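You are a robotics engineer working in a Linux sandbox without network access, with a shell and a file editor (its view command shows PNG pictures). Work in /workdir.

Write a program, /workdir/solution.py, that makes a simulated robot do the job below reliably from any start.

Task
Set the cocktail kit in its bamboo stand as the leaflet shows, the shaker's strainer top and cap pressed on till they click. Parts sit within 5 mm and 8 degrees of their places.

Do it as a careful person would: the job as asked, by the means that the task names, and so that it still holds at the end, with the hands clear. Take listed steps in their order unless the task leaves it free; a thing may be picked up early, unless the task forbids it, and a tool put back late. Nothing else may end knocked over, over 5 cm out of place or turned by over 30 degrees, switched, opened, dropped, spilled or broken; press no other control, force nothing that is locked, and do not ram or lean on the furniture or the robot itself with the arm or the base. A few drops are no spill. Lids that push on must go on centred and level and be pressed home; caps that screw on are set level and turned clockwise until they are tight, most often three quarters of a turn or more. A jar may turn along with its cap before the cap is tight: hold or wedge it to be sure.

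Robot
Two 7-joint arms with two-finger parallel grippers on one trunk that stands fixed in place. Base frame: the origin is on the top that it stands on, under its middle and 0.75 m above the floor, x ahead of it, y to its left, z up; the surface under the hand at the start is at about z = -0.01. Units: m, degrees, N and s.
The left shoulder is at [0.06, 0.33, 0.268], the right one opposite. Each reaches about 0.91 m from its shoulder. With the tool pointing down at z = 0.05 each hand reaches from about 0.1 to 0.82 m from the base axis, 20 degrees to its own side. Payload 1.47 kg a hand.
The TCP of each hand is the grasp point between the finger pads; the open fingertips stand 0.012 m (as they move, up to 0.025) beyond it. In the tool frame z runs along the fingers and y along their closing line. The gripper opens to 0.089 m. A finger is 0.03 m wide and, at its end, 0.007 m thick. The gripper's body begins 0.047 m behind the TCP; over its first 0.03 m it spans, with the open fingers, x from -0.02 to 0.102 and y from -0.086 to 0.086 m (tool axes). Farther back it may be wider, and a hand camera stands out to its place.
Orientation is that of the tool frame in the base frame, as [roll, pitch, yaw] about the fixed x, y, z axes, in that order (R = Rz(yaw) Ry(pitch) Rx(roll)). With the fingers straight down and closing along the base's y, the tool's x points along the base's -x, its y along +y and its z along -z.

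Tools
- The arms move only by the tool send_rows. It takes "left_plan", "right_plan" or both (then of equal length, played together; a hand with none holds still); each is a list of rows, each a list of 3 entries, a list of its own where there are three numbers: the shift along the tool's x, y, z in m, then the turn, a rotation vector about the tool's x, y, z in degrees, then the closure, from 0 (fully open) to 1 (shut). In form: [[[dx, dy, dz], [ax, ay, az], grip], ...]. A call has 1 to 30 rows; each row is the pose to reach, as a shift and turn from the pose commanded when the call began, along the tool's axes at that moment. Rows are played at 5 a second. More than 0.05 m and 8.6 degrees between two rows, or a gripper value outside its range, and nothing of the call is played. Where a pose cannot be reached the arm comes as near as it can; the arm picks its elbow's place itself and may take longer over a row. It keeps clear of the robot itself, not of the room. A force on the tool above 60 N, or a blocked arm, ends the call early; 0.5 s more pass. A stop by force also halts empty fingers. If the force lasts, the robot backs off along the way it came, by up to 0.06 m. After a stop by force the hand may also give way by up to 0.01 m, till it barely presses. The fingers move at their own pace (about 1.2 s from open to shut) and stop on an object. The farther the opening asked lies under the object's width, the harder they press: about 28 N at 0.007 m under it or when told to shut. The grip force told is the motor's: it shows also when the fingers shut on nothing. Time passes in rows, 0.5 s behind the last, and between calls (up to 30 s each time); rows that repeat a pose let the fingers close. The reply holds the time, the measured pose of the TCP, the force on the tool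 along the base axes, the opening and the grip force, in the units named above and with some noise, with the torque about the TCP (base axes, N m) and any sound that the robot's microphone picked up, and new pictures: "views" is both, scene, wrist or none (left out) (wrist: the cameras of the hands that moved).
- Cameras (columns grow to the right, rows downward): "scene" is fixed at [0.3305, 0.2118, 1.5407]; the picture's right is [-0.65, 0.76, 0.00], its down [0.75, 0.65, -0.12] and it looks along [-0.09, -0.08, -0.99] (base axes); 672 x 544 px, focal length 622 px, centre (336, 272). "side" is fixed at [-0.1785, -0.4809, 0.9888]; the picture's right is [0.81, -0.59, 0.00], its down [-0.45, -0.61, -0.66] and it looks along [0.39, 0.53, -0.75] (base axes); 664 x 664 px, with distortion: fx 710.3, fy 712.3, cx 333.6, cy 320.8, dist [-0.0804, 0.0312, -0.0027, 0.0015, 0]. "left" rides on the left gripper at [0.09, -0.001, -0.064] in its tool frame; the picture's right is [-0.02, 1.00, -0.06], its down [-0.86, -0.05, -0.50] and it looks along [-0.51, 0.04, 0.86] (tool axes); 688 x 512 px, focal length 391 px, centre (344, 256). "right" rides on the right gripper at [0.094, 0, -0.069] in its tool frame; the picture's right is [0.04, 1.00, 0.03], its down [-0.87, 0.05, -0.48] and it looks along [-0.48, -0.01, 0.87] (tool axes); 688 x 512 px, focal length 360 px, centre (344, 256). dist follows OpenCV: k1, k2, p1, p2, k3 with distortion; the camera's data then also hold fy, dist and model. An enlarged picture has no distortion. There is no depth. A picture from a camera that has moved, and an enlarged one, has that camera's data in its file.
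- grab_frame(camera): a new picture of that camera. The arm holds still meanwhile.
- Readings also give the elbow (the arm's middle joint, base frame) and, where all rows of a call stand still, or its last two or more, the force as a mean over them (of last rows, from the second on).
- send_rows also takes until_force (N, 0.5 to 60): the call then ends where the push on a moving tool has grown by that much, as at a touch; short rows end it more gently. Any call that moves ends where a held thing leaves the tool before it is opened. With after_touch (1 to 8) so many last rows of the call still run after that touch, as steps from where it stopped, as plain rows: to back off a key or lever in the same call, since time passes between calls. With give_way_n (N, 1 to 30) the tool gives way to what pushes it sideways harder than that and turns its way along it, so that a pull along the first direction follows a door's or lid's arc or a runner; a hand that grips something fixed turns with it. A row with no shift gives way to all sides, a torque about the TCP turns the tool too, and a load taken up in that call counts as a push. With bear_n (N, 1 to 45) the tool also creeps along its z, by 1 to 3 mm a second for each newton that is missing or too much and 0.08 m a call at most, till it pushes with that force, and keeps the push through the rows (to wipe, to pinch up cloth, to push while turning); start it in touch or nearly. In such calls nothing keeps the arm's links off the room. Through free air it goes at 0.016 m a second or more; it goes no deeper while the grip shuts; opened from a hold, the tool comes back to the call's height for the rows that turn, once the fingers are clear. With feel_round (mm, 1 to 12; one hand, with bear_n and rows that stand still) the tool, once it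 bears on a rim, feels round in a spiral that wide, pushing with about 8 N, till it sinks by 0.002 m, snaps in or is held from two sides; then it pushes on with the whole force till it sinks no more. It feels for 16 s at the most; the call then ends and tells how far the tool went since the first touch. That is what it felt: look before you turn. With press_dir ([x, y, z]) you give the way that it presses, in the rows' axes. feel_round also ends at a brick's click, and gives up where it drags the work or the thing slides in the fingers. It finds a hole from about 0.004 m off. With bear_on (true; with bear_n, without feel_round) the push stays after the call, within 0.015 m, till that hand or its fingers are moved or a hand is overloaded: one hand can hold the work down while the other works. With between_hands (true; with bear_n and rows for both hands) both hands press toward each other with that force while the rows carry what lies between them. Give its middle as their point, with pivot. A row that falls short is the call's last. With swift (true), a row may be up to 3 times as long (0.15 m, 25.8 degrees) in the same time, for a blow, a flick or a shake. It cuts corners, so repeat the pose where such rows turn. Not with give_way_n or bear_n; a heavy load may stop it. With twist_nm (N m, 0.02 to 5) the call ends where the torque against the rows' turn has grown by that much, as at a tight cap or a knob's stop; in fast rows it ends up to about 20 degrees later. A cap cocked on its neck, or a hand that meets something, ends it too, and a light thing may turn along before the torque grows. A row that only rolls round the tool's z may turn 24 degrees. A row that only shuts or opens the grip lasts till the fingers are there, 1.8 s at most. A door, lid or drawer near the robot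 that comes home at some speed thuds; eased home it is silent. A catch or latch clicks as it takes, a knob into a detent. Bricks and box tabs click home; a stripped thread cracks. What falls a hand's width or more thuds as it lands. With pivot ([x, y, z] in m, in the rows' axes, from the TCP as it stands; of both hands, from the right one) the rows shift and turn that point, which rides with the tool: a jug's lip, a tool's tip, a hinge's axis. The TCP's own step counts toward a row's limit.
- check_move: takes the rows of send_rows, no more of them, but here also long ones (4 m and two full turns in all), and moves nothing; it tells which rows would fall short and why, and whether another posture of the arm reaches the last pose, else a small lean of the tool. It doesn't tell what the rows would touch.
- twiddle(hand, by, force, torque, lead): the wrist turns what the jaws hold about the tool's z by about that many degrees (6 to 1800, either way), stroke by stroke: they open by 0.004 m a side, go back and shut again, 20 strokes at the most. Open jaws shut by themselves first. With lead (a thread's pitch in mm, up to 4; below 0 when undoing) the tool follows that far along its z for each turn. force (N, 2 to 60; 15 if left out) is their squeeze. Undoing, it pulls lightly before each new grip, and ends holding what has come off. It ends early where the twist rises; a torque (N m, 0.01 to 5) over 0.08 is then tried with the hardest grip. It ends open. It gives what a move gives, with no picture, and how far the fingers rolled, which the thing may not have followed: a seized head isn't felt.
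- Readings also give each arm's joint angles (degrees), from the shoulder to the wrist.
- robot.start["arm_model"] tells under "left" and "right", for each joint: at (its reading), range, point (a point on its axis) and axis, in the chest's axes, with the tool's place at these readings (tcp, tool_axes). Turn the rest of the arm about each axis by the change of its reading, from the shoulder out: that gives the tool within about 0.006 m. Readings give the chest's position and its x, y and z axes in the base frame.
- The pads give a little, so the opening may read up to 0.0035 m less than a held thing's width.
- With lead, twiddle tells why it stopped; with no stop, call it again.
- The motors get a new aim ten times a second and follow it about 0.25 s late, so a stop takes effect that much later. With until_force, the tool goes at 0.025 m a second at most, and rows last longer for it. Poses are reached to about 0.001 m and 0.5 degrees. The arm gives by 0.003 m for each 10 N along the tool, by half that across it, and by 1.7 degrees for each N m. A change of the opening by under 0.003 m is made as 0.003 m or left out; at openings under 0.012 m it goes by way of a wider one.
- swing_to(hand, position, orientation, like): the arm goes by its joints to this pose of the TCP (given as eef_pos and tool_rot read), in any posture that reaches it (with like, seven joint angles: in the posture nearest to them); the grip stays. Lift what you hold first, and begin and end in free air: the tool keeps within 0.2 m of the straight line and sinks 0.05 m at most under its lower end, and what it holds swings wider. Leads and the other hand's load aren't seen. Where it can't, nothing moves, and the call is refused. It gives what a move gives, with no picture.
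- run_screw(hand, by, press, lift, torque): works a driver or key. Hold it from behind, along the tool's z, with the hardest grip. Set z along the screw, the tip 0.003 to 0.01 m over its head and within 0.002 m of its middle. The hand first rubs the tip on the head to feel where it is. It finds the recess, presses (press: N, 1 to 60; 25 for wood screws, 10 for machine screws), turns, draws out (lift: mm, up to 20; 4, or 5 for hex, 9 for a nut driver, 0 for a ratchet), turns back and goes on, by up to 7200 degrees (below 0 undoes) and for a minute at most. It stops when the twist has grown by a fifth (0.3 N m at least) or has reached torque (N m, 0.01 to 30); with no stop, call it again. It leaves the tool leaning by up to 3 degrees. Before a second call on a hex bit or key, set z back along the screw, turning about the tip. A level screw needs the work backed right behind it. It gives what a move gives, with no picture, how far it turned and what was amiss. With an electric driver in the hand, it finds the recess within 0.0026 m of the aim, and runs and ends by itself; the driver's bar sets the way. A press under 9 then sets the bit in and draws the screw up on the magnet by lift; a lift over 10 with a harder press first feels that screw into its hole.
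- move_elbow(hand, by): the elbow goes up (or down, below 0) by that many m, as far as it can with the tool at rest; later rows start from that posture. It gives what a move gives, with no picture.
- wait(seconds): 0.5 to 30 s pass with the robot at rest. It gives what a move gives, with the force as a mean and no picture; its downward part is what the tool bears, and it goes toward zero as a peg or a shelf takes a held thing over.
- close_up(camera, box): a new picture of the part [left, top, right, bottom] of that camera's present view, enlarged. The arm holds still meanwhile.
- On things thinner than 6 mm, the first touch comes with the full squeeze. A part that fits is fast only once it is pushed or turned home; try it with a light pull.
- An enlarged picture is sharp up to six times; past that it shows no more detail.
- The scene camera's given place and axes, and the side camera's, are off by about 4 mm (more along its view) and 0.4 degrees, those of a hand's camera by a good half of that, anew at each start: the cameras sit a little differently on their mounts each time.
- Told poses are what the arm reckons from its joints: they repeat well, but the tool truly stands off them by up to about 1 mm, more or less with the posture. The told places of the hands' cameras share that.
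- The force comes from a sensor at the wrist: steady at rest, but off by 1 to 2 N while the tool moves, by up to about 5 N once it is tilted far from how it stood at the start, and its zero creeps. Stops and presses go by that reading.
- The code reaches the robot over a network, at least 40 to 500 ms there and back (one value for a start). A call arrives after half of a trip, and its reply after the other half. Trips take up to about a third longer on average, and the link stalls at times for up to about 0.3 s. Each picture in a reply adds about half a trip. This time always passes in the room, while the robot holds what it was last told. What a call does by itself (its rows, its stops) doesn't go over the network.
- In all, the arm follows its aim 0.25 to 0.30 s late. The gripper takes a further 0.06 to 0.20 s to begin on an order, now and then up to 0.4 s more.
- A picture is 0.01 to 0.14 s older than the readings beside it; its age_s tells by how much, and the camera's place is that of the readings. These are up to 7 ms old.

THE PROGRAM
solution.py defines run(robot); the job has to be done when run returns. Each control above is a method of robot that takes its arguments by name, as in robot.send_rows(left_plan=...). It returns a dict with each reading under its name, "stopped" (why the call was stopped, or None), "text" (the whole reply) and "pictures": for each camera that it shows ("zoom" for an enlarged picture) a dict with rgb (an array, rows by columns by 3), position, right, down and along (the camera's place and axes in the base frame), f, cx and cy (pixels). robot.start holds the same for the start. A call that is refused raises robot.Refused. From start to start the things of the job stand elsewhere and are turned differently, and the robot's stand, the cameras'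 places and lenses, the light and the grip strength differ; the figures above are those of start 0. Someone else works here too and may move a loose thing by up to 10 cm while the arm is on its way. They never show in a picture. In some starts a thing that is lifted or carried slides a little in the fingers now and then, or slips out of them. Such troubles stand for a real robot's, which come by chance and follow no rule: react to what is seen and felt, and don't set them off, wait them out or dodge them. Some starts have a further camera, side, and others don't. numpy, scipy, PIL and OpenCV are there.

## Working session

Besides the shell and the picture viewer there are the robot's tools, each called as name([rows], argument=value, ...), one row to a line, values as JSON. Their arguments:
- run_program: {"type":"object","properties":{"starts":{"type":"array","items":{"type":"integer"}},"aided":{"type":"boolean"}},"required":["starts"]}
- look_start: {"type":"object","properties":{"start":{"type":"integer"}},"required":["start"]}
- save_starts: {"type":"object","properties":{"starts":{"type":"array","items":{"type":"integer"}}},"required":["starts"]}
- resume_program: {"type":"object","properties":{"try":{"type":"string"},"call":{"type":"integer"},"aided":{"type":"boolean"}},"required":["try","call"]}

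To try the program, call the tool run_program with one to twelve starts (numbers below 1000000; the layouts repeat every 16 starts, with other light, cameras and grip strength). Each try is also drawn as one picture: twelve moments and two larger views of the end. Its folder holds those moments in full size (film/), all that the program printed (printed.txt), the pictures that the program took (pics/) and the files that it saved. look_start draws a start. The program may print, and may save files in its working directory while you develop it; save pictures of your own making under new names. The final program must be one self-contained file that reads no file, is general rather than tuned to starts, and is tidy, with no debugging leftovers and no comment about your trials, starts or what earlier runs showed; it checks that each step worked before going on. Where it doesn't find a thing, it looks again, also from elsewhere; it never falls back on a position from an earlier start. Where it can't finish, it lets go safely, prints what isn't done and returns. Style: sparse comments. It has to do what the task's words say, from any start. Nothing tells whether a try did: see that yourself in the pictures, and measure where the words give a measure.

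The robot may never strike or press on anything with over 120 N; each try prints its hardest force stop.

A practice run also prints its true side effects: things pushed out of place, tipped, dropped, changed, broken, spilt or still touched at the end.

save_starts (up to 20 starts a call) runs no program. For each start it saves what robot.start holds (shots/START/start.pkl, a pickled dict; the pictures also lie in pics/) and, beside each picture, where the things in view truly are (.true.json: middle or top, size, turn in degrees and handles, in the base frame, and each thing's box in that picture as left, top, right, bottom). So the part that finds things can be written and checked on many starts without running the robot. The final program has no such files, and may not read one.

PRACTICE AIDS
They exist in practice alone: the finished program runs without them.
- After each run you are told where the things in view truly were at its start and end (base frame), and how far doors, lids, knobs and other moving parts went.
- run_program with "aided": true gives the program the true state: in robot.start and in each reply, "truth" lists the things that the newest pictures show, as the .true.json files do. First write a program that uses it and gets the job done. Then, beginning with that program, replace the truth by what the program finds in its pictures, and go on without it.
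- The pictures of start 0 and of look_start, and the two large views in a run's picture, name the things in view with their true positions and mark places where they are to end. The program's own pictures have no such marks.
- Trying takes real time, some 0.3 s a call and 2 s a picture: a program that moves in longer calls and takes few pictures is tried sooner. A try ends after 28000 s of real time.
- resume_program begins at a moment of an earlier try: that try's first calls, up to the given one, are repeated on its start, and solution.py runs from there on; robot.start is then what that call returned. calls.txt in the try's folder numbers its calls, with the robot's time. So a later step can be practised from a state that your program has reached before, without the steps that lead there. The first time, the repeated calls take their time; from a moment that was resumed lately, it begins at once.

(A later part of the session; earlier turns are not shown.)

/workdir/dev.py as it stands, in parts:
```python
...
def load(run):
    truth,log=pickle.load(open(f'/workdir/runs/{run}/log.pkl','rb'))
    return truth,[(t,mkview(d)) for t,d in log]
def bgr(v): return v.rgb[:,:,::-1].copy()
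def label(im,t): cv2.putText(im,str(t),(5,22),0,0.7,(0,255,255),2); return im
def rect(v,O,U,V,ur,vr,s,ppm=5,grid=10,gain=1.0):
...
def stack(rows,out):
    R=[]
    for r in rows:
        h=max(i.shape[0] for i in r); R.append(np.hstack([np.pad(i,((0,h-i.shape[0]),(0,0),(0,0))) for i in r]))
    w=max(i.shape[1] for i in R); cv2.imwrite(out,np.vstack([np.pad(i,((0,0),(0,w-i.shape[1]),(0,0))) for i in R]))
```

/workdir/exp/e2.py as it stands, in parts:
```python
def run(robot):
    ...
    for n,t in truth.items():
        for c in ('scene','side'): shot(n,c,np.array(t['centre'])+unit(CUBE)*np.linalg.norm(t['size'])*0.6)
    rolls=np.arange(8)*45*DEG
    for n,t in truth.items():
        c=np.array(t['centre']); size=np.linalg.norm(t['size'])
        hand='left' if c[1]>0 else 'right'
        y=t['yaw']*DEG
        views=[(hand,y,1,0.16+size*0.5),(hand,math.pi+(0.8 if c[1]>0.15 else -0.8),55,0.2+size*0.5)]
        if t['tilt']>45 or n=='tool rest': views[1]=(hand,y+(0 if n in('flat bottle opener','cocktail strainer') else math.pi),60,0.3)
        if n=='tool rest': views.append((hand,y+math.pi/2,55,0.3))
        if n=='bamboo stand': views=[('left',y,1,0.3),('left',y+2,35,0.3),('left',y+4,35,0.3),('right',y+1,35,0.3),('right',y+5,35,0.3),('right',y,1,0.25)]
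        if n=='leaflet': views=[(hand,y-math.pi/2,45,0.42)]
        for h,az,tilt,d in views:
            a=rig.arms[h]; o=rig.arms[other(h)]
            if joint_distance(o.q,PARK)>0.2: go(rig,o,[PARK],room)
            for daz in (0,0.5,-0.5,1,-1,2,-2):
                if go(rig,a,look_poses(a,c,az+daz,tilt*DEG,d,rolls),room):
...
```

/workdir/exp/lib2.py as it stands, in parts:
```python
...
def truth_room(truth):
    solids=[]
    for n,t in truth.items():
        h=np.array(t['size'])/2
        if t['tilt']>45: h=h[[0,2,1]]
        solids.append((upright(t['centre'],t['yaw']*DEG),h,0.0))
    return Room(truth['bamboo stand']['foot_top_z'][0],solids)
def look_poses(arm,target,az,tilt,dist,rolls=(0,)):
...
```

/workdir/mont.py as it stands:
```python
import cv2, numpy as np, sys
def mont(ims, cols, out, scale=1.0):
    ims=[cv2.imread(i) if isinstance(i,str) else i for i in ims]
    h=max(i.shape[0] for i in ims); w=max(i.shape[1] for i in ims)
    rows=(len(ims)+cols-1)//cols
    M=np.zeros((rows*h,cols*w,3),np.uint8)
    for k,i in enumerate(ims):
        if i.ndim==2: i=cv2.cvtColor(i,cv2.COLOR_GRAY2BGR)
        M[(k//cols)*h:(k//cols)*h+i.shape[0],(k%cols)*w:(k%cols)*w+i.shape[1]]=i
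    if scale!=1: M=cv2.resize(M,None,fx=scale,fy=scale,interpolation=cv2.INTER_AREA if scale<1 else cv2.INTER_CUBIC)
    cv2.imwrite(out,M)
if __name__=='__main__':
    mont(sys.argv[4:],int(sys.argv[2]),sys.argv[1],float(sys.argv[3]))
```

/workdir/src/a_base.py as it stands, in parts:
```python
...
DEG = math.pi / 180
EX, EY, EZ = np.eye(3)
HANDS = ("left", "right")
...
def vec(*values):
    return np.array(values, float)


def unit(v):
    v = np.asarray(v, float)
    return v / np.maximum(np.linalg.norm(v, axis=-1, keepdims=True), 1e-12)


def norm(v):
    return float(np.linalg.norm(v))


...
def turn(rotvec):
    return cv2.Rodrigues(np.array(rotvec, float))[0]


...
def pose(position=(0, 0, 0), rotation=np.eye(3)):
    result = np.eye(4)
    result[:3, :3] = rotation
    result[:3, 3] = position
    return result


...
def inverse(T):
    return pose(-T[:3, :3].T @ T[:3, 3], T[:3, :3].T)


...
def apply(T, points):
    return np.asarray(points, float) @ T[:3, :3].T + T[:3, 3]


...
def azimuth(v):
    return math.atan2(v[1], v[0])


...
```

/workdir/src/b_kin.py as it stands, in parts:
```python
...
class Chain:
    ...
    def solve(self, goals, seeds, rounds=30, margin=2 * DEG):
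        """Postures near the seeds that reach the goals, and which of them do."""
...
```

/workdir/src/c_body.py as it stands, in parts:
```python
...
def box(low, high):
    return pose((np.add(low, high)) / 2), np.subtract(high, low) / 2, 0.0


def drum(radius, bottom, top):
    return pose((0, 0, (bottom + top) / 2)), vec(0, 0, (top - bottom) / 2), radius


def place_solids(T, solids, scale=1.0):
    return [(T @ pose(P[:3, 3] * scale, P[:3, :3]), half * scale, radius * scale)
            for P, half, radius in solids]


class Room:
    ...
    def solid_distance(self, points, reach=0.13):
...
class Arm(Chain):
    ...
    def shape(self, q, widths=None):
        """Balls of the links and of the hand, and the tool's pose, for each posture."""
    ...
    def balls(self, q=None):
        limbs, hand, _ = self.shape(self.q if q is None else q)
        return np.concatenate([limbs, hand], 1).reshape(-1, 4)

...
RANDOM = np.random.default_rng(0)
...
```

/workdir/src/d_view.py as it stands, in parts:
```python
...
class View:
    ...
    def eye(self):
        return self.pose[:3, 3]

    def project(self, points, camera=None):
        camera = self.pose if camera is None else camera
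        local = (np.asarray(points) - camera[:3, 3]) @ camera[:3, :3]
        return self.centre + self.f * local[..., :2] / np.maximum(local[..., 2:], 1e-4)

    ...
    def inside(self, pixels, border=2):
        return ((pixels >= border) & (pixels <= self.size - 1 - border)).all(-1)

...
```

View /workdir/v/a.png

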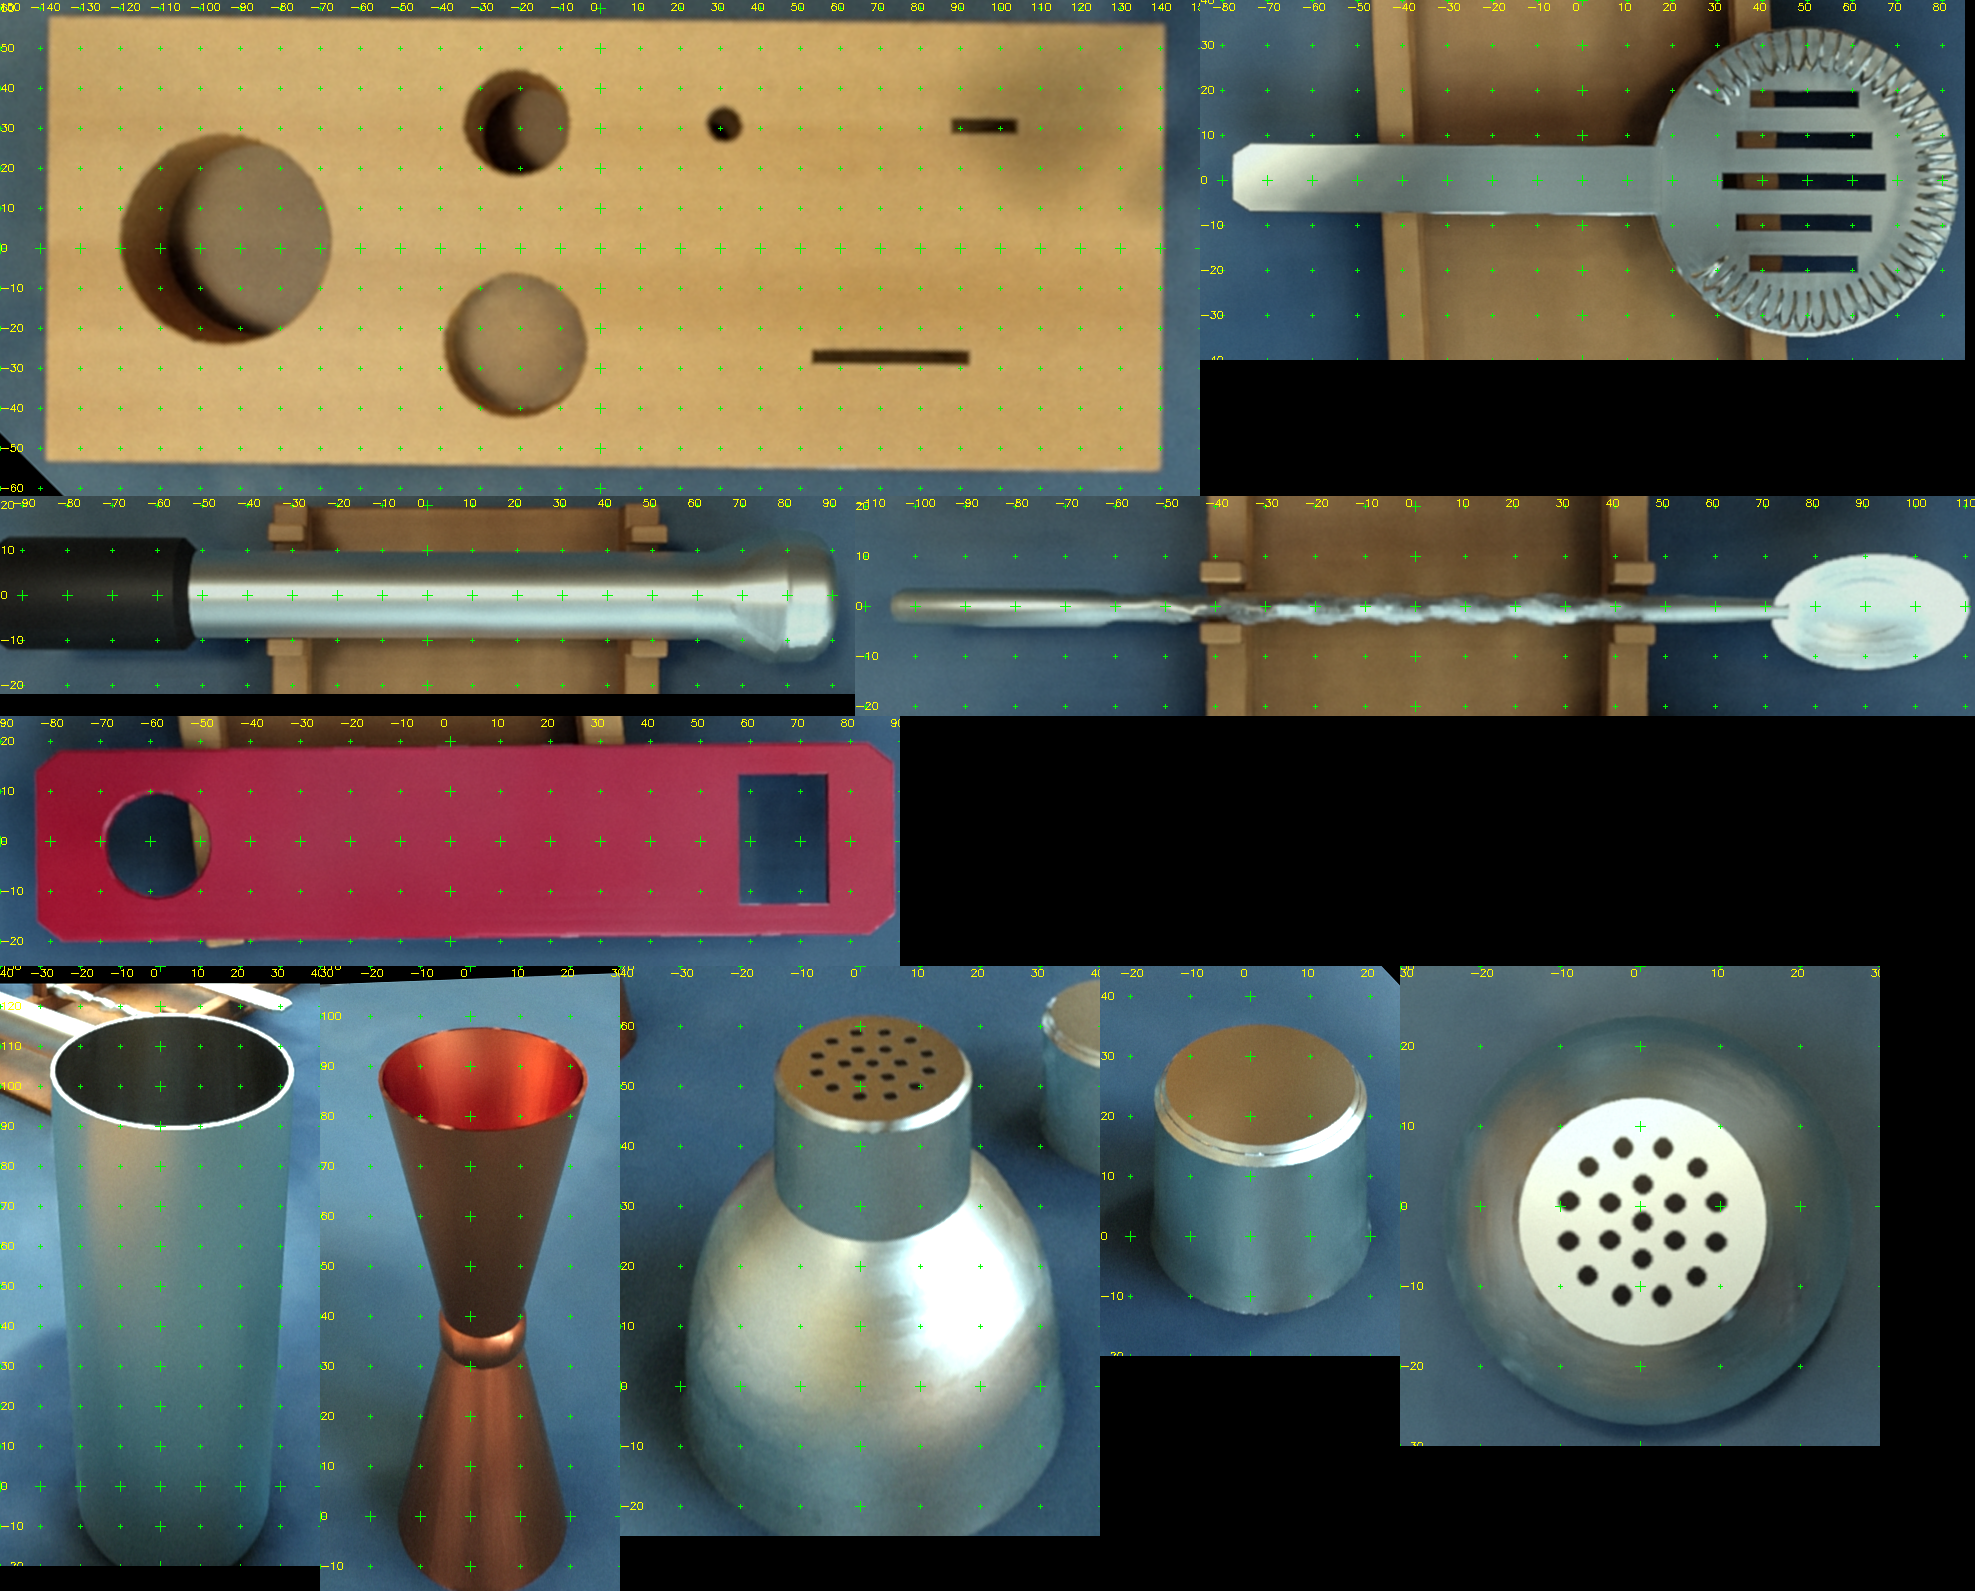

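```bash
cd /workdir
cat > src/e_shapes.py <<'E'


# ------------------------------------------------------------------ shapes
# Sizes are in mm, for a kit of scale 1. A part's origin is the middle of its
# foot, with z up and its face toward -y as it sits in the stand.

MM = 1e-3


def circle(radius, x=0.0, y=0.0, count=40):
    angle = np.arange(count) * 2 * math.pi / count
    return np.column_stack([x + radius * np.cos(angle), y + radius * np.sin(angle)])


def oblong(x, y, width, height):
    return vec(x, y) + np.array([(-1, -1), (1, -1), (1, 1), (-1, 1)]) * (width / 2, height / 2)


def along_outline(corners, spacing, closed=True):
    """Points on a polygon and the tangents there."""
    corners = np.array(corners, float)
    points, tangents = [], []
    for a, b in zip(corners if closed else corners[:-1], np.roll(corners, -1, 0)):
        count = max(1, round(norm(b - a) / spacing))
        points += [a + (b - a) * (k + 0.5) / count for k in range(count)]
        tangents += [unit(b - a)] * count
    return np.array(points) * MM, np.array(tangents)


class Lathe:
    """The visible edges of a turned shape: its silhouette and its rings."""

    def __init__(self, profile, rings, spacing=4):
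        self.radii, self.heights = (np.array(profile, float) * MM).T
        self.samples, self.slopes = along_outline(profile, spacing, closed=False)
        self.rings = np.zeros((0, 3))
        for radius, z in rings:
            points = circle(radius, count=max(12, round(7 * radius / spacing)))
            self.rings = np.vstack([self.rings, np.column_stack([points, np.full(len(points), z)]) * MM])

    def edges(self, eye):
        (r, z), (dr, dz) = self.samples.T, self.slopes.T
        cosine = (r + dr * (eye[2] - z) / np.maximum(dz, 1e-6)) / max(math.hypot(*eye[:2]), 1e-6)
        seen = np.tile(np.flatnonzero(np.abs(cosine) < 1), 2)
        angle = azimuth(eye) + np.arccos(cosine[seen]) * np.repeat((1, -1), len(seen) // 2)
        out = np.column_stack([np.cos(angle), np.sin(angle), 0 * angle])
        outline = out * r[seen, None] + EZ * z[seen, None]
        normals = out * dz[seen, None] - EZ * dr[seen, None]
        points = np.vstack([outline, self.rings])
        tangents = unit(np.vstack([np.cross(normals, eye - outline), np.cross(EZ, self.rings)]))
        way = points[:, None] + unit(eye - points)[:, None] * np.geomspace(1.5 * MM, 0.12, 14)[:, None]
        wall = np.interp(way[..., 2], self.heights, self.radii, 0, 0)
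        shown = (np.hypot(way[..., 0], way[..., 1]) > wall - 0.15 * MM).all(1)
        return points[shown], tangents[shown]


class Plate:
    """The visible edges of a flat shape; outlines run counter-clockwise round the material."""

    def __init__(self, outlines, faces, axes=np.eye(3), spacing=5, closed=True):
        pieces = [along_outline(outline, spacing, closed) for outline in outlines]
        self.points, self.tangents = (np.vstack(each) @ axes[:2] for each in zip(*pieces))
        self.normal, self.faces = axes[2], np.array(faces) * MM

    def edges(self, eye):
        far, near = self.faces[[0, -1]] if eye @ self.normal > self.faces.mean() else self.faces[[-1, 0]]
        facing = (np.cross(self.tangents, self.normal) * unit(eye - self.points)).sum(1)
        wall = facing * abs(far - near) > 0.5 * MM
        return (np.vstack([self.points + near * self.normal, self.points[wall] + far * self.normal]),
                np.vstack([self.tangents, self.tangents[wall]]))


class Shape:
    """A thing's edges for the cameras and its solids for the planner."""

    def __init__(self, name, pieces, solids):
        self.name, self.pieces = name, pieces
        self.solids = place_solids(np.eye(4), solids, MM)
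        signs = np.array(list(itertools.product((-1, 1), repeat=3)))
        self.corners = np.vstack([apply(P, signs * (half + (r, r, 0))) for P, half, r in self.solids])
        self.middle = (self.corners.min(0) + self.corners.max(0)) / 2
        self.length = self.corners[:, 2].max()

    def edges(self, eye):
        return [np.vstack(each) for each in zip(*(piece.edges(eye) for piece in self.pieces))]


FACE_ON = np.array([EX, EZ, -EY])
STAND_TOP = 48 * MM

STAND = Shape("stand", [
    Plate([oblong(0, 0, 280, 112)], [48], spacing=8),
    Plate([circle(26.3, -95, 0), circle(17.8, -22, -25, 32), circle(13.3, -22, 30, 28), circle(4.3, 30, 30, 16),
           oblong(95, 30, 16.5, 3.9), oblong(72, -28, 39.5, 3.9)], [48], spacing=3),
], [box((-140, -56, 0), (140, 56, 48))])

TIN = Shape("shaker tin", [
    Lathe([(23, 0), (24, 1), (29.6, 105)], [(24, 1), (29.6, 105), (28.5, 105)]),
], [drum(27, 0, 52), drum(29.6, 52, 105)])

TOP = Shape("strainer top", [
    Lathe([(31.3, 0), (31.3, 10), (30, 17), (27.5, 23), (23.5, 29.5), (16.5, 36), (16.5, 51), (15.5, 52)],
          [(31.3, 0), (16.5, 36), (16.5, 51), (15.5, 52)], 3),
], [drum(33, 0, 20), drum(28, 20, 30), drum(22, 30, 36), drum(16.5, 36, 52)])

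CAP = Shape("shaker cap", [
    Lathe([(18, 0), (17.8, 22.5), (16.5, 24)], [(18, 0), (17.8, 22.5), (16.5, 24)], 3),
], [drum(19.5, 0, 4), drum(18, 4, 24)])

JIGGER = Shape("jigger", [
    Lathe([(17, 0), (7.7, 35), (8.7, 37.5), (7.7, 40), (21, 88)], [(17, 0), (21, 88), (20, 88)], 3),
], [drum(17, 0, 18), drum(14, 18, 62), drum(17.5, 62, 75), drum(21, 75, 88)])

MUDDLER = Shape("muddler", [
    Lathe([(10.5, 0), (12.5, 2), (12.5, 39), (9.7, 42), (9.7, 156), (14, 172), (14, 177), (11, 180)],
          [(12.5, 2), (9.7, 42), (11, 180)]),
], [drum(12.5, 0, 42), drum(10, 42, 158), drum(14.5, 158, 180)])

SPOON = Shape("bar spoon", [
    Lathe([(2.5, 0), (3.5, 1), (3.5, 44), (2.6, 50), (2.6, 150), (1.8, 173)], [(3.2, 0.5)]),
    Plate([circle(1, count=28) * (11.5, 19.5) + (0, 191.5)], [0], FACE_ON),
], [drum(3.5, 0, 172), box((-11.5, -2, 172), (11.5, 4, 211))])

STRAINER = Shape("cocktail strainer", [
    Plate([[(-7.5, 92), (-7.5, 4), (-5, 0), (5, 0), (7.5, 4), (7.5, 92)]
           + [(34 * math.sin(a), 124 - 34 * math.cos(a)) for a in np.linspace(0.36, 2 * math.pi - 0.36, 40)]],
          [-1.25, 1.25], FACE_ON, 4),
    Plate([oblong(x, 124, 3.6, 36 - abs(x) * 2 / 3)[::-1] for x in (-18, -9, 0, 9, 18)], [-1.25, 1.25], FACE_ON, 9),
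], [box((-7.5, -1.25, 0), (7.5, 1.25, 92)), (pose((0, -5, 124), FACE_ON.T), vec(0, 0, 6.5), 34.5)])

OPENER = Shape("bottle opener", [
    Plate([[(-15, 0), (15, 0), (19, 5), (19, 165), (15, 170), (-15, 170), (-19, 165), (-19, 5)],
           circle(10.6, 0, 24, 20)[::-1], oblong(0, 148, 26, 18)[::-1]], [-1.25, 1.25], FACE_ON, 4),
], [box((-19, -1.25, 0), (19, 1.25, 170))])


class Thing:
    """A shape at a pose, at a scale."""

    def __init__(self, shape, T, scale):
        self.shape, self.pose, self.scale = shape, T, scale

    def at(self, T):
        return Thing(self.shape, T, self.scale)

    def point(self, local):
        return apply(self.pose, np.asarray(local) * self.scale)

    @property
    def middle(self):
        return self.point(self.shape.middle)

    def corners(self, margin=0.0):
        corners = self.point(self.shape.corners)
        return (corners[:, None] + margin * np.vstack([np.eye(3), -np.eye(3)])).reshape(-1, 3)

    def solids(self):
        return place_solids(self.pose, self.shape.solids, self.scale)

    def edges(self, eye):
        points, tangents = self.shape.edges(apply(inverse(self.pose), eye) / self.scale)
        return self.point(points), tangents @ self.pose[:3, :3].T
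E
cat >> src/d_view.py <<'E'

    def shows(self, points):
        return self.inside(self.project(points), 3) & ~screened(self.eye, points, self.screens)

    def slopes(self, blur):
        """Colour gradients in x and y, in units of the picture's grain."""
        cache = self.__dict__.setdefault("cache", {})
        if blur not in cache:
            tones = np.sqrt(self.rgb.astype(np.float32) + 8) @ OPPONENT.T
            tones = np.dstack([cv2.GaussianBlur(tones[..., k], (0, 0), blur * (1.4 if k else 1)) for k in range(3)])
            gx, gy = (cv2.Scharr(tones, cv2.CV_32F, dx, 1 - dx) / 32 for dx in (1, 0))
            grain = np.percentile(np.hypot(gx, gy)[::3, ::3], 40, axis=(0, 1)) + 0.012 / blur
            cache[blur] = gx / grain.astype(np.float32), gy / grain.astype(np.float32)
        return cache[blur]


OPPONENT = np.array([(0.58, 0.58, 0.58), (0.7, 0, -0.7), (0.41, -0.82, 0.41)], np.float32)


def screened(eye, points, balls):
    """Which points the balls hide from the eye."""
    centres = balls[:, :3] - eye
    apart = np.linalg.norm(centres, axis=1) > balls[:, 3] + 0.012
    centres, radii = centres[apart], balls[apart, 3] + 1.5 * MM
    offsets = points - eye
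    depth = unit(offsets) @ centres.T
    before = (depth > 0) & (depth < np.linalg.norm(offsets, axis=-1)[..., None] + radii)
    return (before & ((centres ** 2).sum(1) - depth ** 2 < radii ** 2)).any(-1)


def sample(image, pixels):
    pixels = np.asarray(pixels, np.float32)
    return cv2.remap(image, pixels[..., 0], pixels[..., 1], cv2.INTER_LINEAR, borderMode=cv2.BORDER_CONSTANT)
E
cat > src/f_fit.py <<'E'


# ----------------------------------------------------------- edge fitting

PEAKS = 5


class Edges:
    """The picture's edges next to a thing's outline; offsets are in metres at the thing."""

    def __init__(self, thing, view, reach, room=None):
        points, tangents = thing.edges(view.eye)
        shown = view.shows(points)
        if room is not None and shown.any():
            way = points[:, None] + unit(view.eye - points)[:, None] * np.geomspace(0.003, 0.25, 30)[:, None]
            shown &= room.solid_distance(way, 0.01).min(1) > 0
        self.share = shown.mean()
        points, tangents = points[shown], tangents[shown]
        self.points = points
        if len(points) < 8:
            self.share = 0.0
            return
        R = view.pose[:3, :3]
        pixels = view.project(points)
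        run = unit(view.project(points + tangents * 1e-4) - pixels)
        across = run[:, ::-1] * (1, -1)
        flat = (pixels - view.centre) / view.f
        self.normals = np.column_stack([across, -(across * flat).sum(1)]) @ R.T
        size = (points - view.eye) @ R[:, 2] / view.f
        self.pixel = float(np.median(size))
        self.noise = np.hypot(0.45 * size, 0.14 * MM)
        blur = 0.7 if self.pixel > 0.55 * MM else 1.0 if self.pixel > 0.22 * MM else 1.5
        step = 0.7 * blur
        count = min(math.ceil(reach / self.pixel / step) + 4, 150)
        offsets = np.arange(-count, count + 1) * step
        grid = pixels[:, None] + across[:, None] * offsets[:, None]
        stretch = np.clip(0.55 * MM / self.pixel, 0.8, 3.0)
        gx, gy = (sum(sample(g, grid + run[:, None] * k * stretch) for k in range(-2, 3)) / 5
                  for g in view.slopes(blur))
        power, side = (((gx * d[:, None, :1] + gy * d[:, None, 1:]) ** 2).sum(2) for d in (across, run))
        height = np.sqrt(power)
        left, mid, right = height[:, :-2], height[:, 1:-1], height[:, 2:]
        sharp = np.maximum(power - 3 * side, 0)[:, 1:-1]
        rival = ndimage.maximum_filter1d(height, 11, axis=1)[:, 1:-1]
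        strength = sharp ** 1.5 / (sharp ** 1.5 + 30) * ((mid > left) & (mid >= right))
        strength *= np.minimum(1, 2 * mid / (rival + 1e-6)) ** 2
        best = np.argsort(-strength * (1 - 0.2 * np.abs(offsets[1:-1]) / offsets[-1]), axis=1)[:, :PEAKS]
        left, mid, right, self.strength = (np.take_along_axis(a, best, 1) for a in (left, mid, right, strength))
        shift = np.clip(0.5 * (right - left) / np.maximum(2 * mid - left - right, 1e-6), -0.5, 0.5)
        self.offsets = (offsets[1:-1][best] + shift * step) * size[:, None]


def freedom(shift=(), twist=(), scale=0.0):
    """Columns of (shift, turn, growth): the ways a fit may go, each one standard deviation long."""
    columns = [(*v, 0, 0, 0, 0) for v in shift] + [(0, 0, 0, *w, 0) for w in twist]
    return np.array(columns + ([(0,) * 6 + (scale,)] if scale else []), float).T


def on_table(shift, yaw=0.0, lift=0.0, lean=0.0, scale=0.0):
    return freedom([v for v in (EX * shift, EY * shift, EZ * lift) if v.any()],
                   [w for w in (EZ * yaw, EX * lean, EY * lean) if w.any()], scale)


def moved(thing, change, pivot):
    rotation, growth = turn(change[3:6]), math.exp(change[6])
    position = pivot + change[:3] + growth * rotation @ (thing.pose[:3, 3] - pivot)
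    return Thing(thing.shape, pose(position, rotation @ thing.pose[:3, :3]), thing.scale * growth)


class Fit:
    """A thing moved onto the edges that the views show.

    scores tells for each view that shows it what share of the outline lies on an edge.
    """

    def __init__(self, guess, views, ways, pivot=None, starts=24, room=None):
        self.thing, self.scores, self.score, self.share = guess, {}, 0.0, 0.0
        self.pivot = guess.middle if pivot is None else pivot
        self.information = np.zeros((7, 7))
        self.steps = np.zeros(ways.shape[1])
        arms = guess.corners() - self.pivot
        swing = ways[:3].T + np.cross(ways[3:6].T, arms[:, None]) + ways[6][:, None] * arms[:, None]
        spread = np.linalg.norm(swing, axis=2).max()
        for reach, width, count in ((2.6 * spread, spread / 2, starts), (spread / 2, spread / 8, 1), (0, 0, 1)):
            found = [(view, Edges(self.thing, view, reach + MM, room)) for view in views if view is not None]
            found = [(view, edges) for view, edges in found if edges.share > 0.12]
            if not found:
                self.scores, self.score = {}, 0.0
                return
            self.climb(found, ways, width, count)
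            self.thing = moved(guess, ways @ self.steps, self.pivot)

    def climb(self, found, ways, width, count):
        points, normals, offsets, strength, noise = (
            np.concatenate([getattr(edges, name) for _, edges in found])
            for name in ("points", "normals", "offsets", "strength", "noise"))
        arms = points - self.pivot - (ways @ self.steps)[:3]
        slope = np.column_stack([normals, np.cross(arms, normals), (arms * normals).sum(1)])
        jacobian = slope @ ways
        size = jacobian.shape[1]
        products = (jacobian[:, :, None] * jacobian[:, None]).reshape(len(points), -1)
        offsets = offsets + (jacobian @ self.steps)[:, None]

        def match(steps, sigma):
            miss = (offsets - (steps @ jacobian.T)[..., None]) / sigma[:, None]
            likeness = strength / (1 + 0.2 * miss * miss) ** 2
            nearest = likeness.argmax(2)
            return likeness.max(2), offsets[np.arange(len(points)), nearest]

        def merit(steps, sigma):
            return match(steps, sigma)[0].mean(1) - 0.002 * (steps ** 2).sum(1)

        steps = self.steps[None]
        if count > 1:
            trials = RANDOM.normal(size=(10 * count, size))
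            steps = np.vstack([steps, trials[np.argsort(-merit(trials, np.hypot(noise, 0.6 * width)))[:count - 1]]])
        for k in range(11 if width else 4):
            sigma = np.hypot(noise, width * 0.7 ** k)
            likeness, targets = match(steps, sigma)
            weights = 0.15 * likeness / sigma ** 2
            normal = (weights @ products).reshape(-1, size, size) + np.eye(size)
            steps = np.linalg.solve(normal, ((weights * targets) @ jacobian)[..., None])[..., 0]
        best = merit(steps, sigma).argmax()
        self.steps = steps[best]
        self.information = slope.T @ (slope * weights[best][:, None])
        likeness = match(self.steps[None], 1.6 * noise)[0][0]
        parts = np.split(likeness, np.cumsum([len(edges.points) for _, edges in found])[:-1])
        self.scores = {view: float(part.mean()) for (view, _), part in zip(found, parts)}
        self.score = float(likeness.mean())
        self.share = max(edges.share for _, edges in found)
E
cat >> dev.py <<'E'
NAMES={'bamboo stand':STAND,'shaker tin':TIN,'strainer top':TOP,'shaker cap':CAP,'copper jigger':JIGGER,'muddler':MUDDLER,'bar spoon':SPOON,'cocktail strainer':STRAINER,'flat bottle opener':OPENER}
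for _n,_k in (('tool rest','REST'),('leaflet','LEAFLET')):
    if _k in globals(): NAMES[_n]=globals()[_k]
def true_thing(truth,n):
    t=truth[n]; s=truth['bamboo stand']['size'][0]/0.28 if n!='leaflet' else t['size'][0]/0.42; sh=NAMES[n]
    R=turn(EZ*t['yaw']*DEG)
    if t['tilt']>45: R=R@turn(EZ*math.pi)@turn(EX*-math.pi/2)@turn(EX*0) ; R=turn(EZ*math.pi)@R
    return Thing(sh,pose(np.array(t['centre'])-R@sh.middle*s,R),s)
def draw(v,things,im=None,col=(0,255,0)):
    im=bgr(v) if im is None else im
    for th in things:
        P,_=th.edges(v.eye); sh=v.shows(P)
        for p,k in zip(v.project(P),sh):
            if abs(p).max()<5000: cv2.circle(im,(int(round(p[0]*8)),int(round(p[1]*8))),7,col if k else (0,0,255),-1,cv2.LINE_AA,3)
    return im
def crop(v,th,im,size=330,m=0.008):
    p=v.project(th.corners(m)); lo=np.clip(p.min(0),0,v.size-2).astype(int); hi=np.clip(p.max(0),lo+2,v.size).astype(int)
    c=im[lo[1]:hi[1],lo[0]:hi[0]]; k=size/max(c.shape[:2])
    return cv2.resize(c,(max(1,int(c.shape[1]*k)),max(1,int(c.shape[0]*k))),interpolation=cv2.INTER_AREA if k<1 else cv2.INTER_CUBIC)
E
cat > exp/t4.py <<'E'
from dev import *
for run in ('005_start2','005_start0'):
    truth,L=load(run); ims=[]
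    for i,(t,v) in enumerate(L):
        if t not in NAMES: continue
        th=true_thing(truth,t); t0=time.time()
        sg=0.003 if v.camera in HANDS else 0.009
        f=Fit(th,[v],on_table(sg,1*DEG,sg,0.4*DEG))
        print(i,t,v.camera,'%.2f %.2f'%(f.score,f.share),((f.thing.middle-th.middle)*1e3).round(1),'%.2fs'%(time.time()-t0),end=' | ')
        if t!='bamboo stand': ims.append(label(crop(v,f.thing,draw(v,[f.thing]),240),'%d %.2f'%(i,f.score)))
mont(ims,8,'v/a.png')
E
PYTHONPATH=. python3 exp/t4.py
```

```text
Traceback (most recent call last):
  File "/workdir/exp/t4.py", line 1, in <module>
    from dev import *
  File "/workdir/dev.py", line 3, in <module>
    import numpy as np, cv2
ModuleNotFoundError: No module named 'cv2'
```

View /workdir/v/a.png

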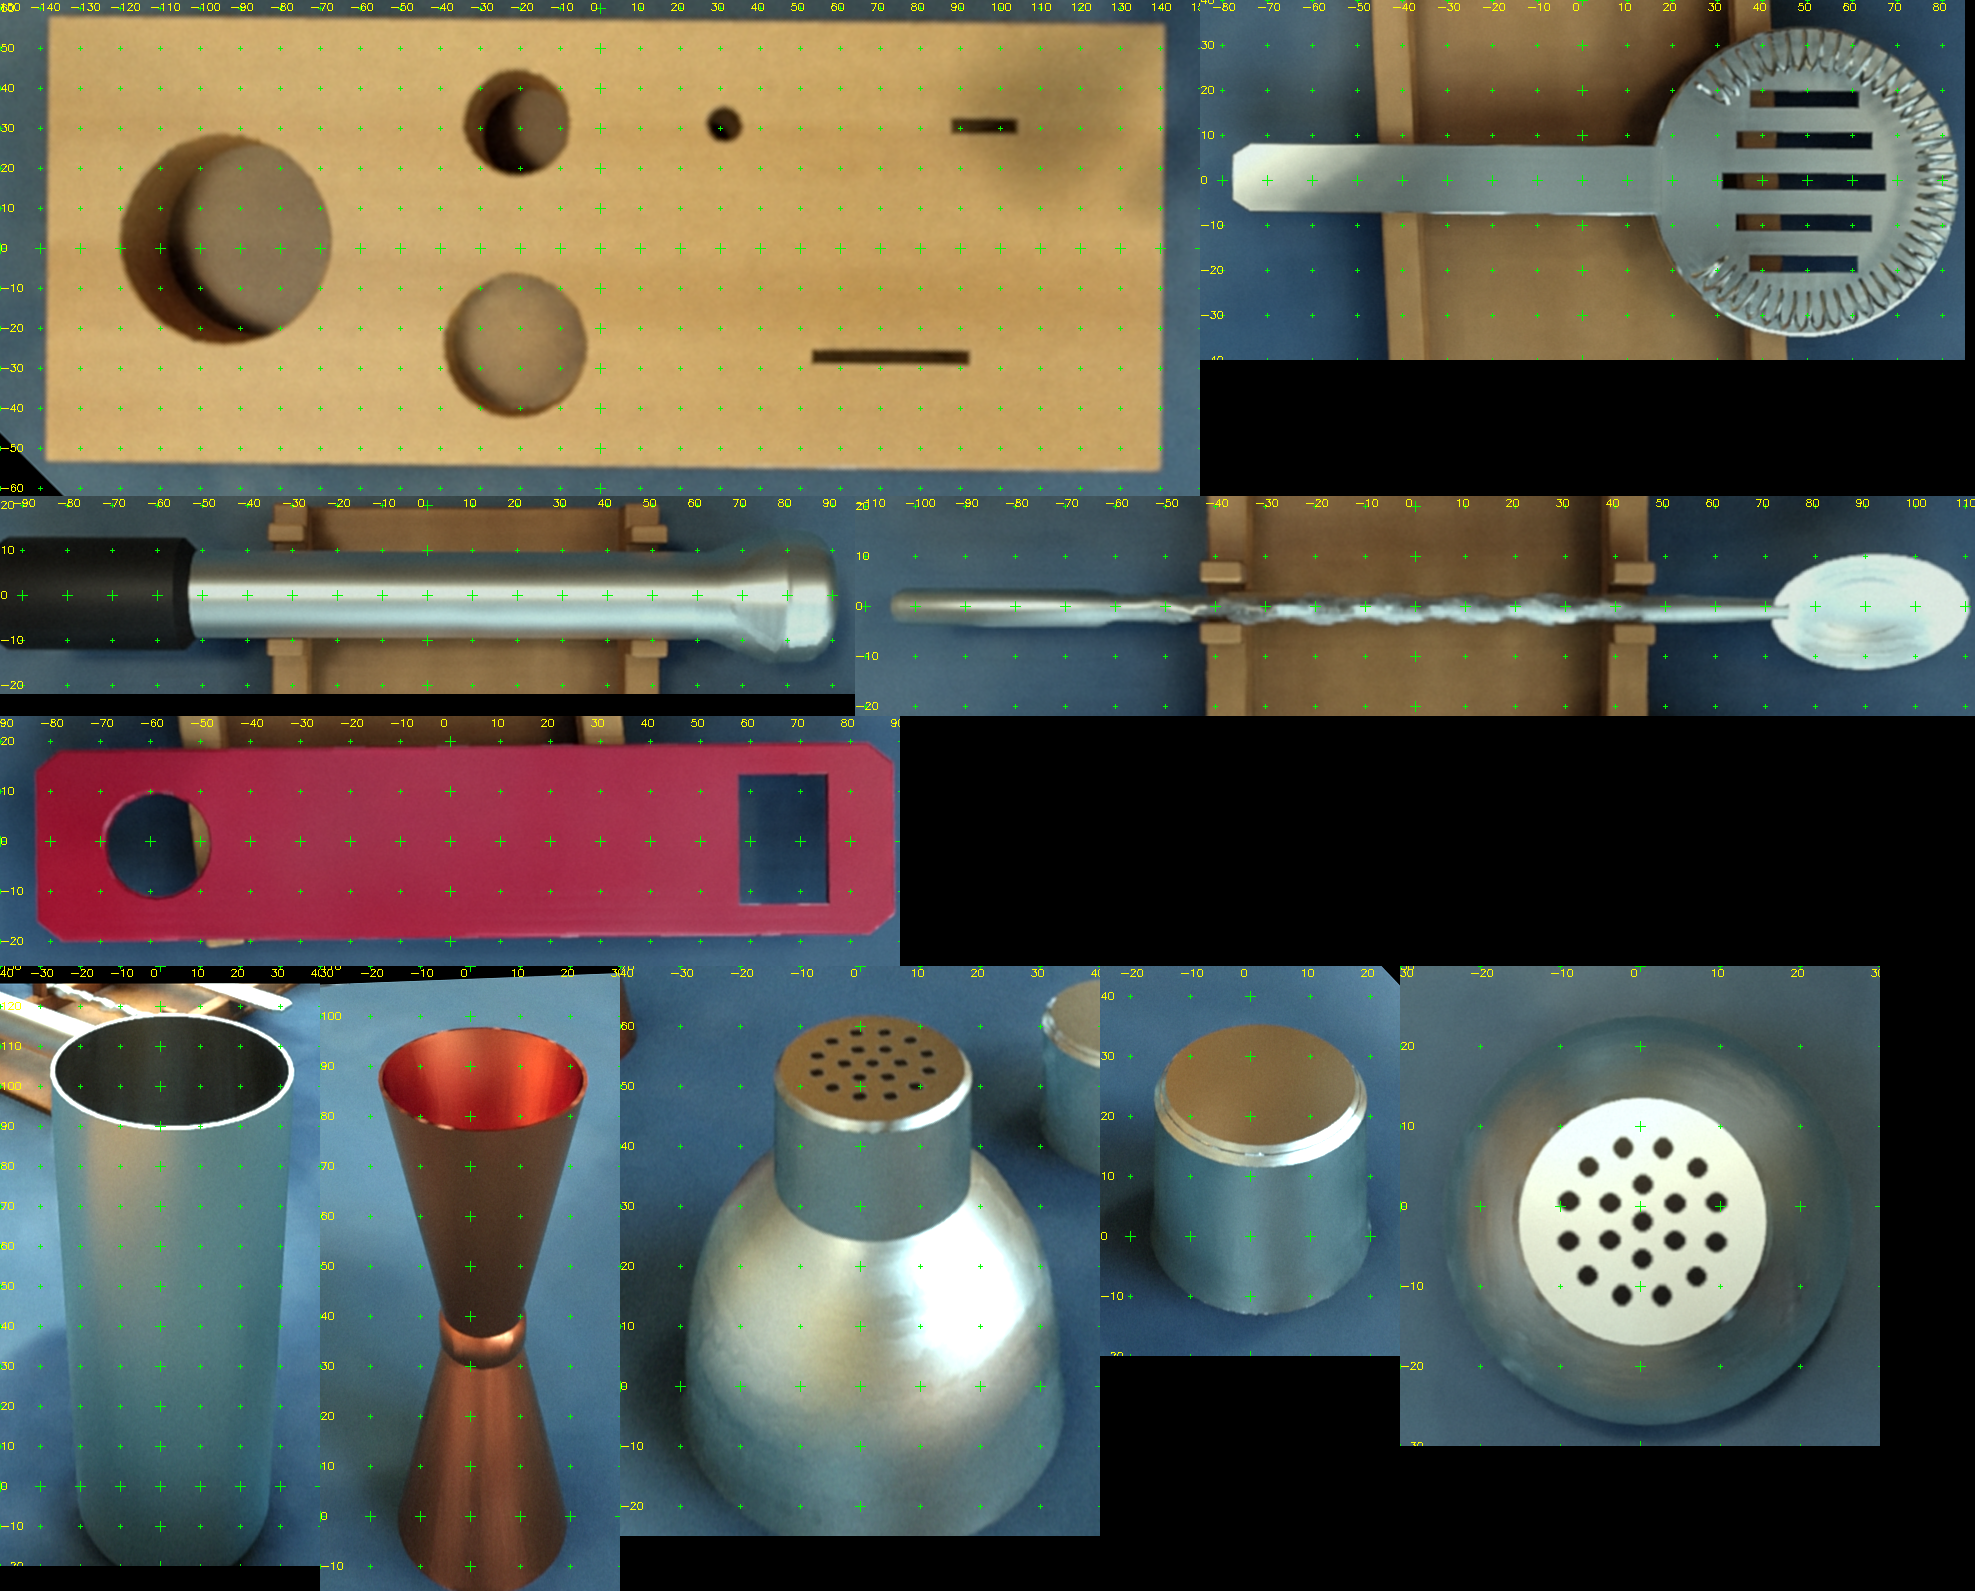

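```bash
cd /workdir; cat > py <<'E'
#!/bin/bash
cd /workdir; OPENBLAS_NUM_THREADS=1 PYTHONPATH=/workdir:$PYTHONPATH exec python3 "$@"
E
chmod +x py; ./py exp/t4.py | tail -c 3500
```

```text
 right 0.72 1.00 [-2.8 -1.6 -3.2] 0.03s | 50 bar spoon right 0.61 1.00 [ 3.1 -0.2  4.2] 0.03s | 51 bar spoon right 0.46 1.00 [-3.5  0.1 -1.8] 0.03s | 52 cocktail strainer right 0.87 1.00 [3.4 0.1 2.9] 0.03s | 53 cocktail strainer right 0.69 1.00 [2.4 0.2 0. ] 0.04s | 54 flat bottle opener right 0.89 1.00 [ 2.7 -0.2  2.5] 0.03s | 55 flat bottle opener right 0.79 1.00 [ 3.3 -2.3  0.4] 0.04s | 56 strainer top left 0.55 1.00 [1.6 0.8 0.2] 0.03s | 57 strainer top left 0.78 1.00 [ 1.4 -1.3  1.5] 0.04s | 58 shaker cap left 0.80 1.00 [ 1.6  1.7 -3.9] 0.03s | 59 shaker cap left 0.82 1.00 [ 2.1 -0.   0.7] 0.03s | 4 bamboo stand scene 0.89 1.00 [3.9 2.1 1.6] 0.04s | 5 bamboo stand side 0.00 0.00 [0. 0. 0.] 0.02s | 6 shaker tin scene 0.87 1.00 [3.8 3.4 5.4] 0.03s | 7 shaker tin side 0.85 0.67 [ 3.   3.7 -0.2] 0.03s | 8 copper jigger scene 0.91 1.00 [3. 2. 3.] 0.03s | 9 copper jigger side 0.04 0.82 [-4.7  8.7  5.3] 0.03s | 10 muddler scene 0.59 1.00 [ 2.3  0.6 -5.7] 0.03s | 11 muddler side 0.66 0.44 [ 3.6  4.8 -4.7] 0.03s | 12 bar spoon scene 0.54 1.00 [5.  3.8 4.5] 0.03s | 13 bar spoon side 0.54 0.55 [1.9 2.9 2.2] 0.03s | 14 cocktail strainer scene 0.76 1.00 [ 6.1  2.2 -3.2] 0.03s | 15 cocktail strainer side 0.76 1.00 [ 5.6  4.7 -4.7] 0.03s | 16 flat bottle opener scene 0.80 1.00 [ 6.1  3.1 -2. ] 0.03s | 17 flat bottle opener side 0.90 1.00 [2.  4.2 1.6] 0.04s | 18 strainer top scene 0.66 1.00 [2.3 0.7 7.5] 0.03s | 19 strainer top side 0.67 0.93 [ 0.6 -0.2  3.4] 0.04s | 20 shaker cap scene 0.73 1.00 [  4.4   3.6 -21.7] 0.03s | 21 shaker cap side 0.00 0.00 [0. 0. 0.] 0.00s | 26 bamboo stand left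 0.91 0.97 [-2.5 -1.1 -1.6] 0.03s | 27 bamboo stand left 0.87 0.63 [-2.5 -1.1 -1.7] 0.03s | 28 bamboo stand left 0.88 0.56 [-2.6 -1.1 -1.5] 0.03s | 29 bamboo stand left 0.94 0.96 [-0.6 -3.3 -0.3] 0.03s | 30 bamboo stand left 0.84 0.54 [-0.8 -3.2 -0.7] 0.03s | 31 bamboo stand left 0.92 0.51 [-0.1 -2.9  0.2] 0.03s | 32 bamboo stand left 0.89 0.92 [ 1.5  1.  -1.8] 0.03s | 33 bamboo stand left 0.82 0.51 [ 1.5  1.  -2. ] 0.03s | 34 bamboo stand left 0.96 0.38 [ 1.3  1.1 -1.7] 0.02s | 35 bamboo stand right 0.94 0.98 [2.3 0.9 1.8] 0.03s | 36 bamboo stand right 0.87 0.64 [2.1 1.1 1.4] 0.03s | 37 bamboo stand right 0.88 0.54 [2.2 0.9 1.7] 0.03s | 38 bamboo stand right 0.92 1.00 [-3.7 -2.  -0.3] 0.03s | 39 bamboo stand right 0.88 0.54 [-3.6 -1.9 -0.6] 0.03s | 40 bamboo stand right 0.95 0.39 [-3.3 -2.  -1. ] 0.02s | 41 bamboo stand right 0.92 0.86 [-0.4  1.9  1.8] 0.03s | 42 bamboo stand right 0.85 0.45 [-0.4  1.9  1.7] 0.03s | 43 bamboo stand right 0.98 0.34 [-0.5  1.9  1.6] 0.02s | 44 shaker tin right 0.87 1.00 [-0.7  1.9  3. ] 0.03s | 45 shaker tin right 0.86 1.00 [-0.5  2.1 -0.5] 0.03s | 46 copper jigger left 1.00 1.00 [-0.   2.  -0.4] 0.03s | 47 copper jigger left 0.84 1.00 [-1.9  0.3 -1.9] 0.03s | 48 muddler right 0.76 1.00 [-2.2  1.3  0.1] 0.03s | 49 muddler right 0.72 1.00 [-0.5  0.7 -2.2] 0.03s | 50 bar spoon right 0.63 1.00 [-0.4 -3.2  3.5] 0.03s | 51 bar spoon right 0.53 1.00 [1.  2.7 0.5] 0.03s | 52 cocktail strainer right 0.87 1.00 [ 0.7 -2.5  0.3] 0.03s | 53 cocktail strainer right 0.78 1.00 [ 1.1 -0.5 -2.5] 0.03s | 54 flat bottle opener right 0.90 1.00 [-1.2 -2.1  2. ] 0.03s | 55 flat bottle opener right 0.84 1.00 [ 1.5 -2.3 -1.3] 0.03s | 56 strainer top left 0.53 1.00 [-1.7 -2.  -1.2] 0.02s | 57 strainer top left 0.75 1.00 [-2.8 -0.8 -1. ] 0.03s | 58 shaker cap left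 0.77 1.00 [ 1.3 -0.1 -2. ] 0.03s | 59 shaker cap left 0.84 1.00 [-1.4  1.4 -1.9] 0.03s | 
```

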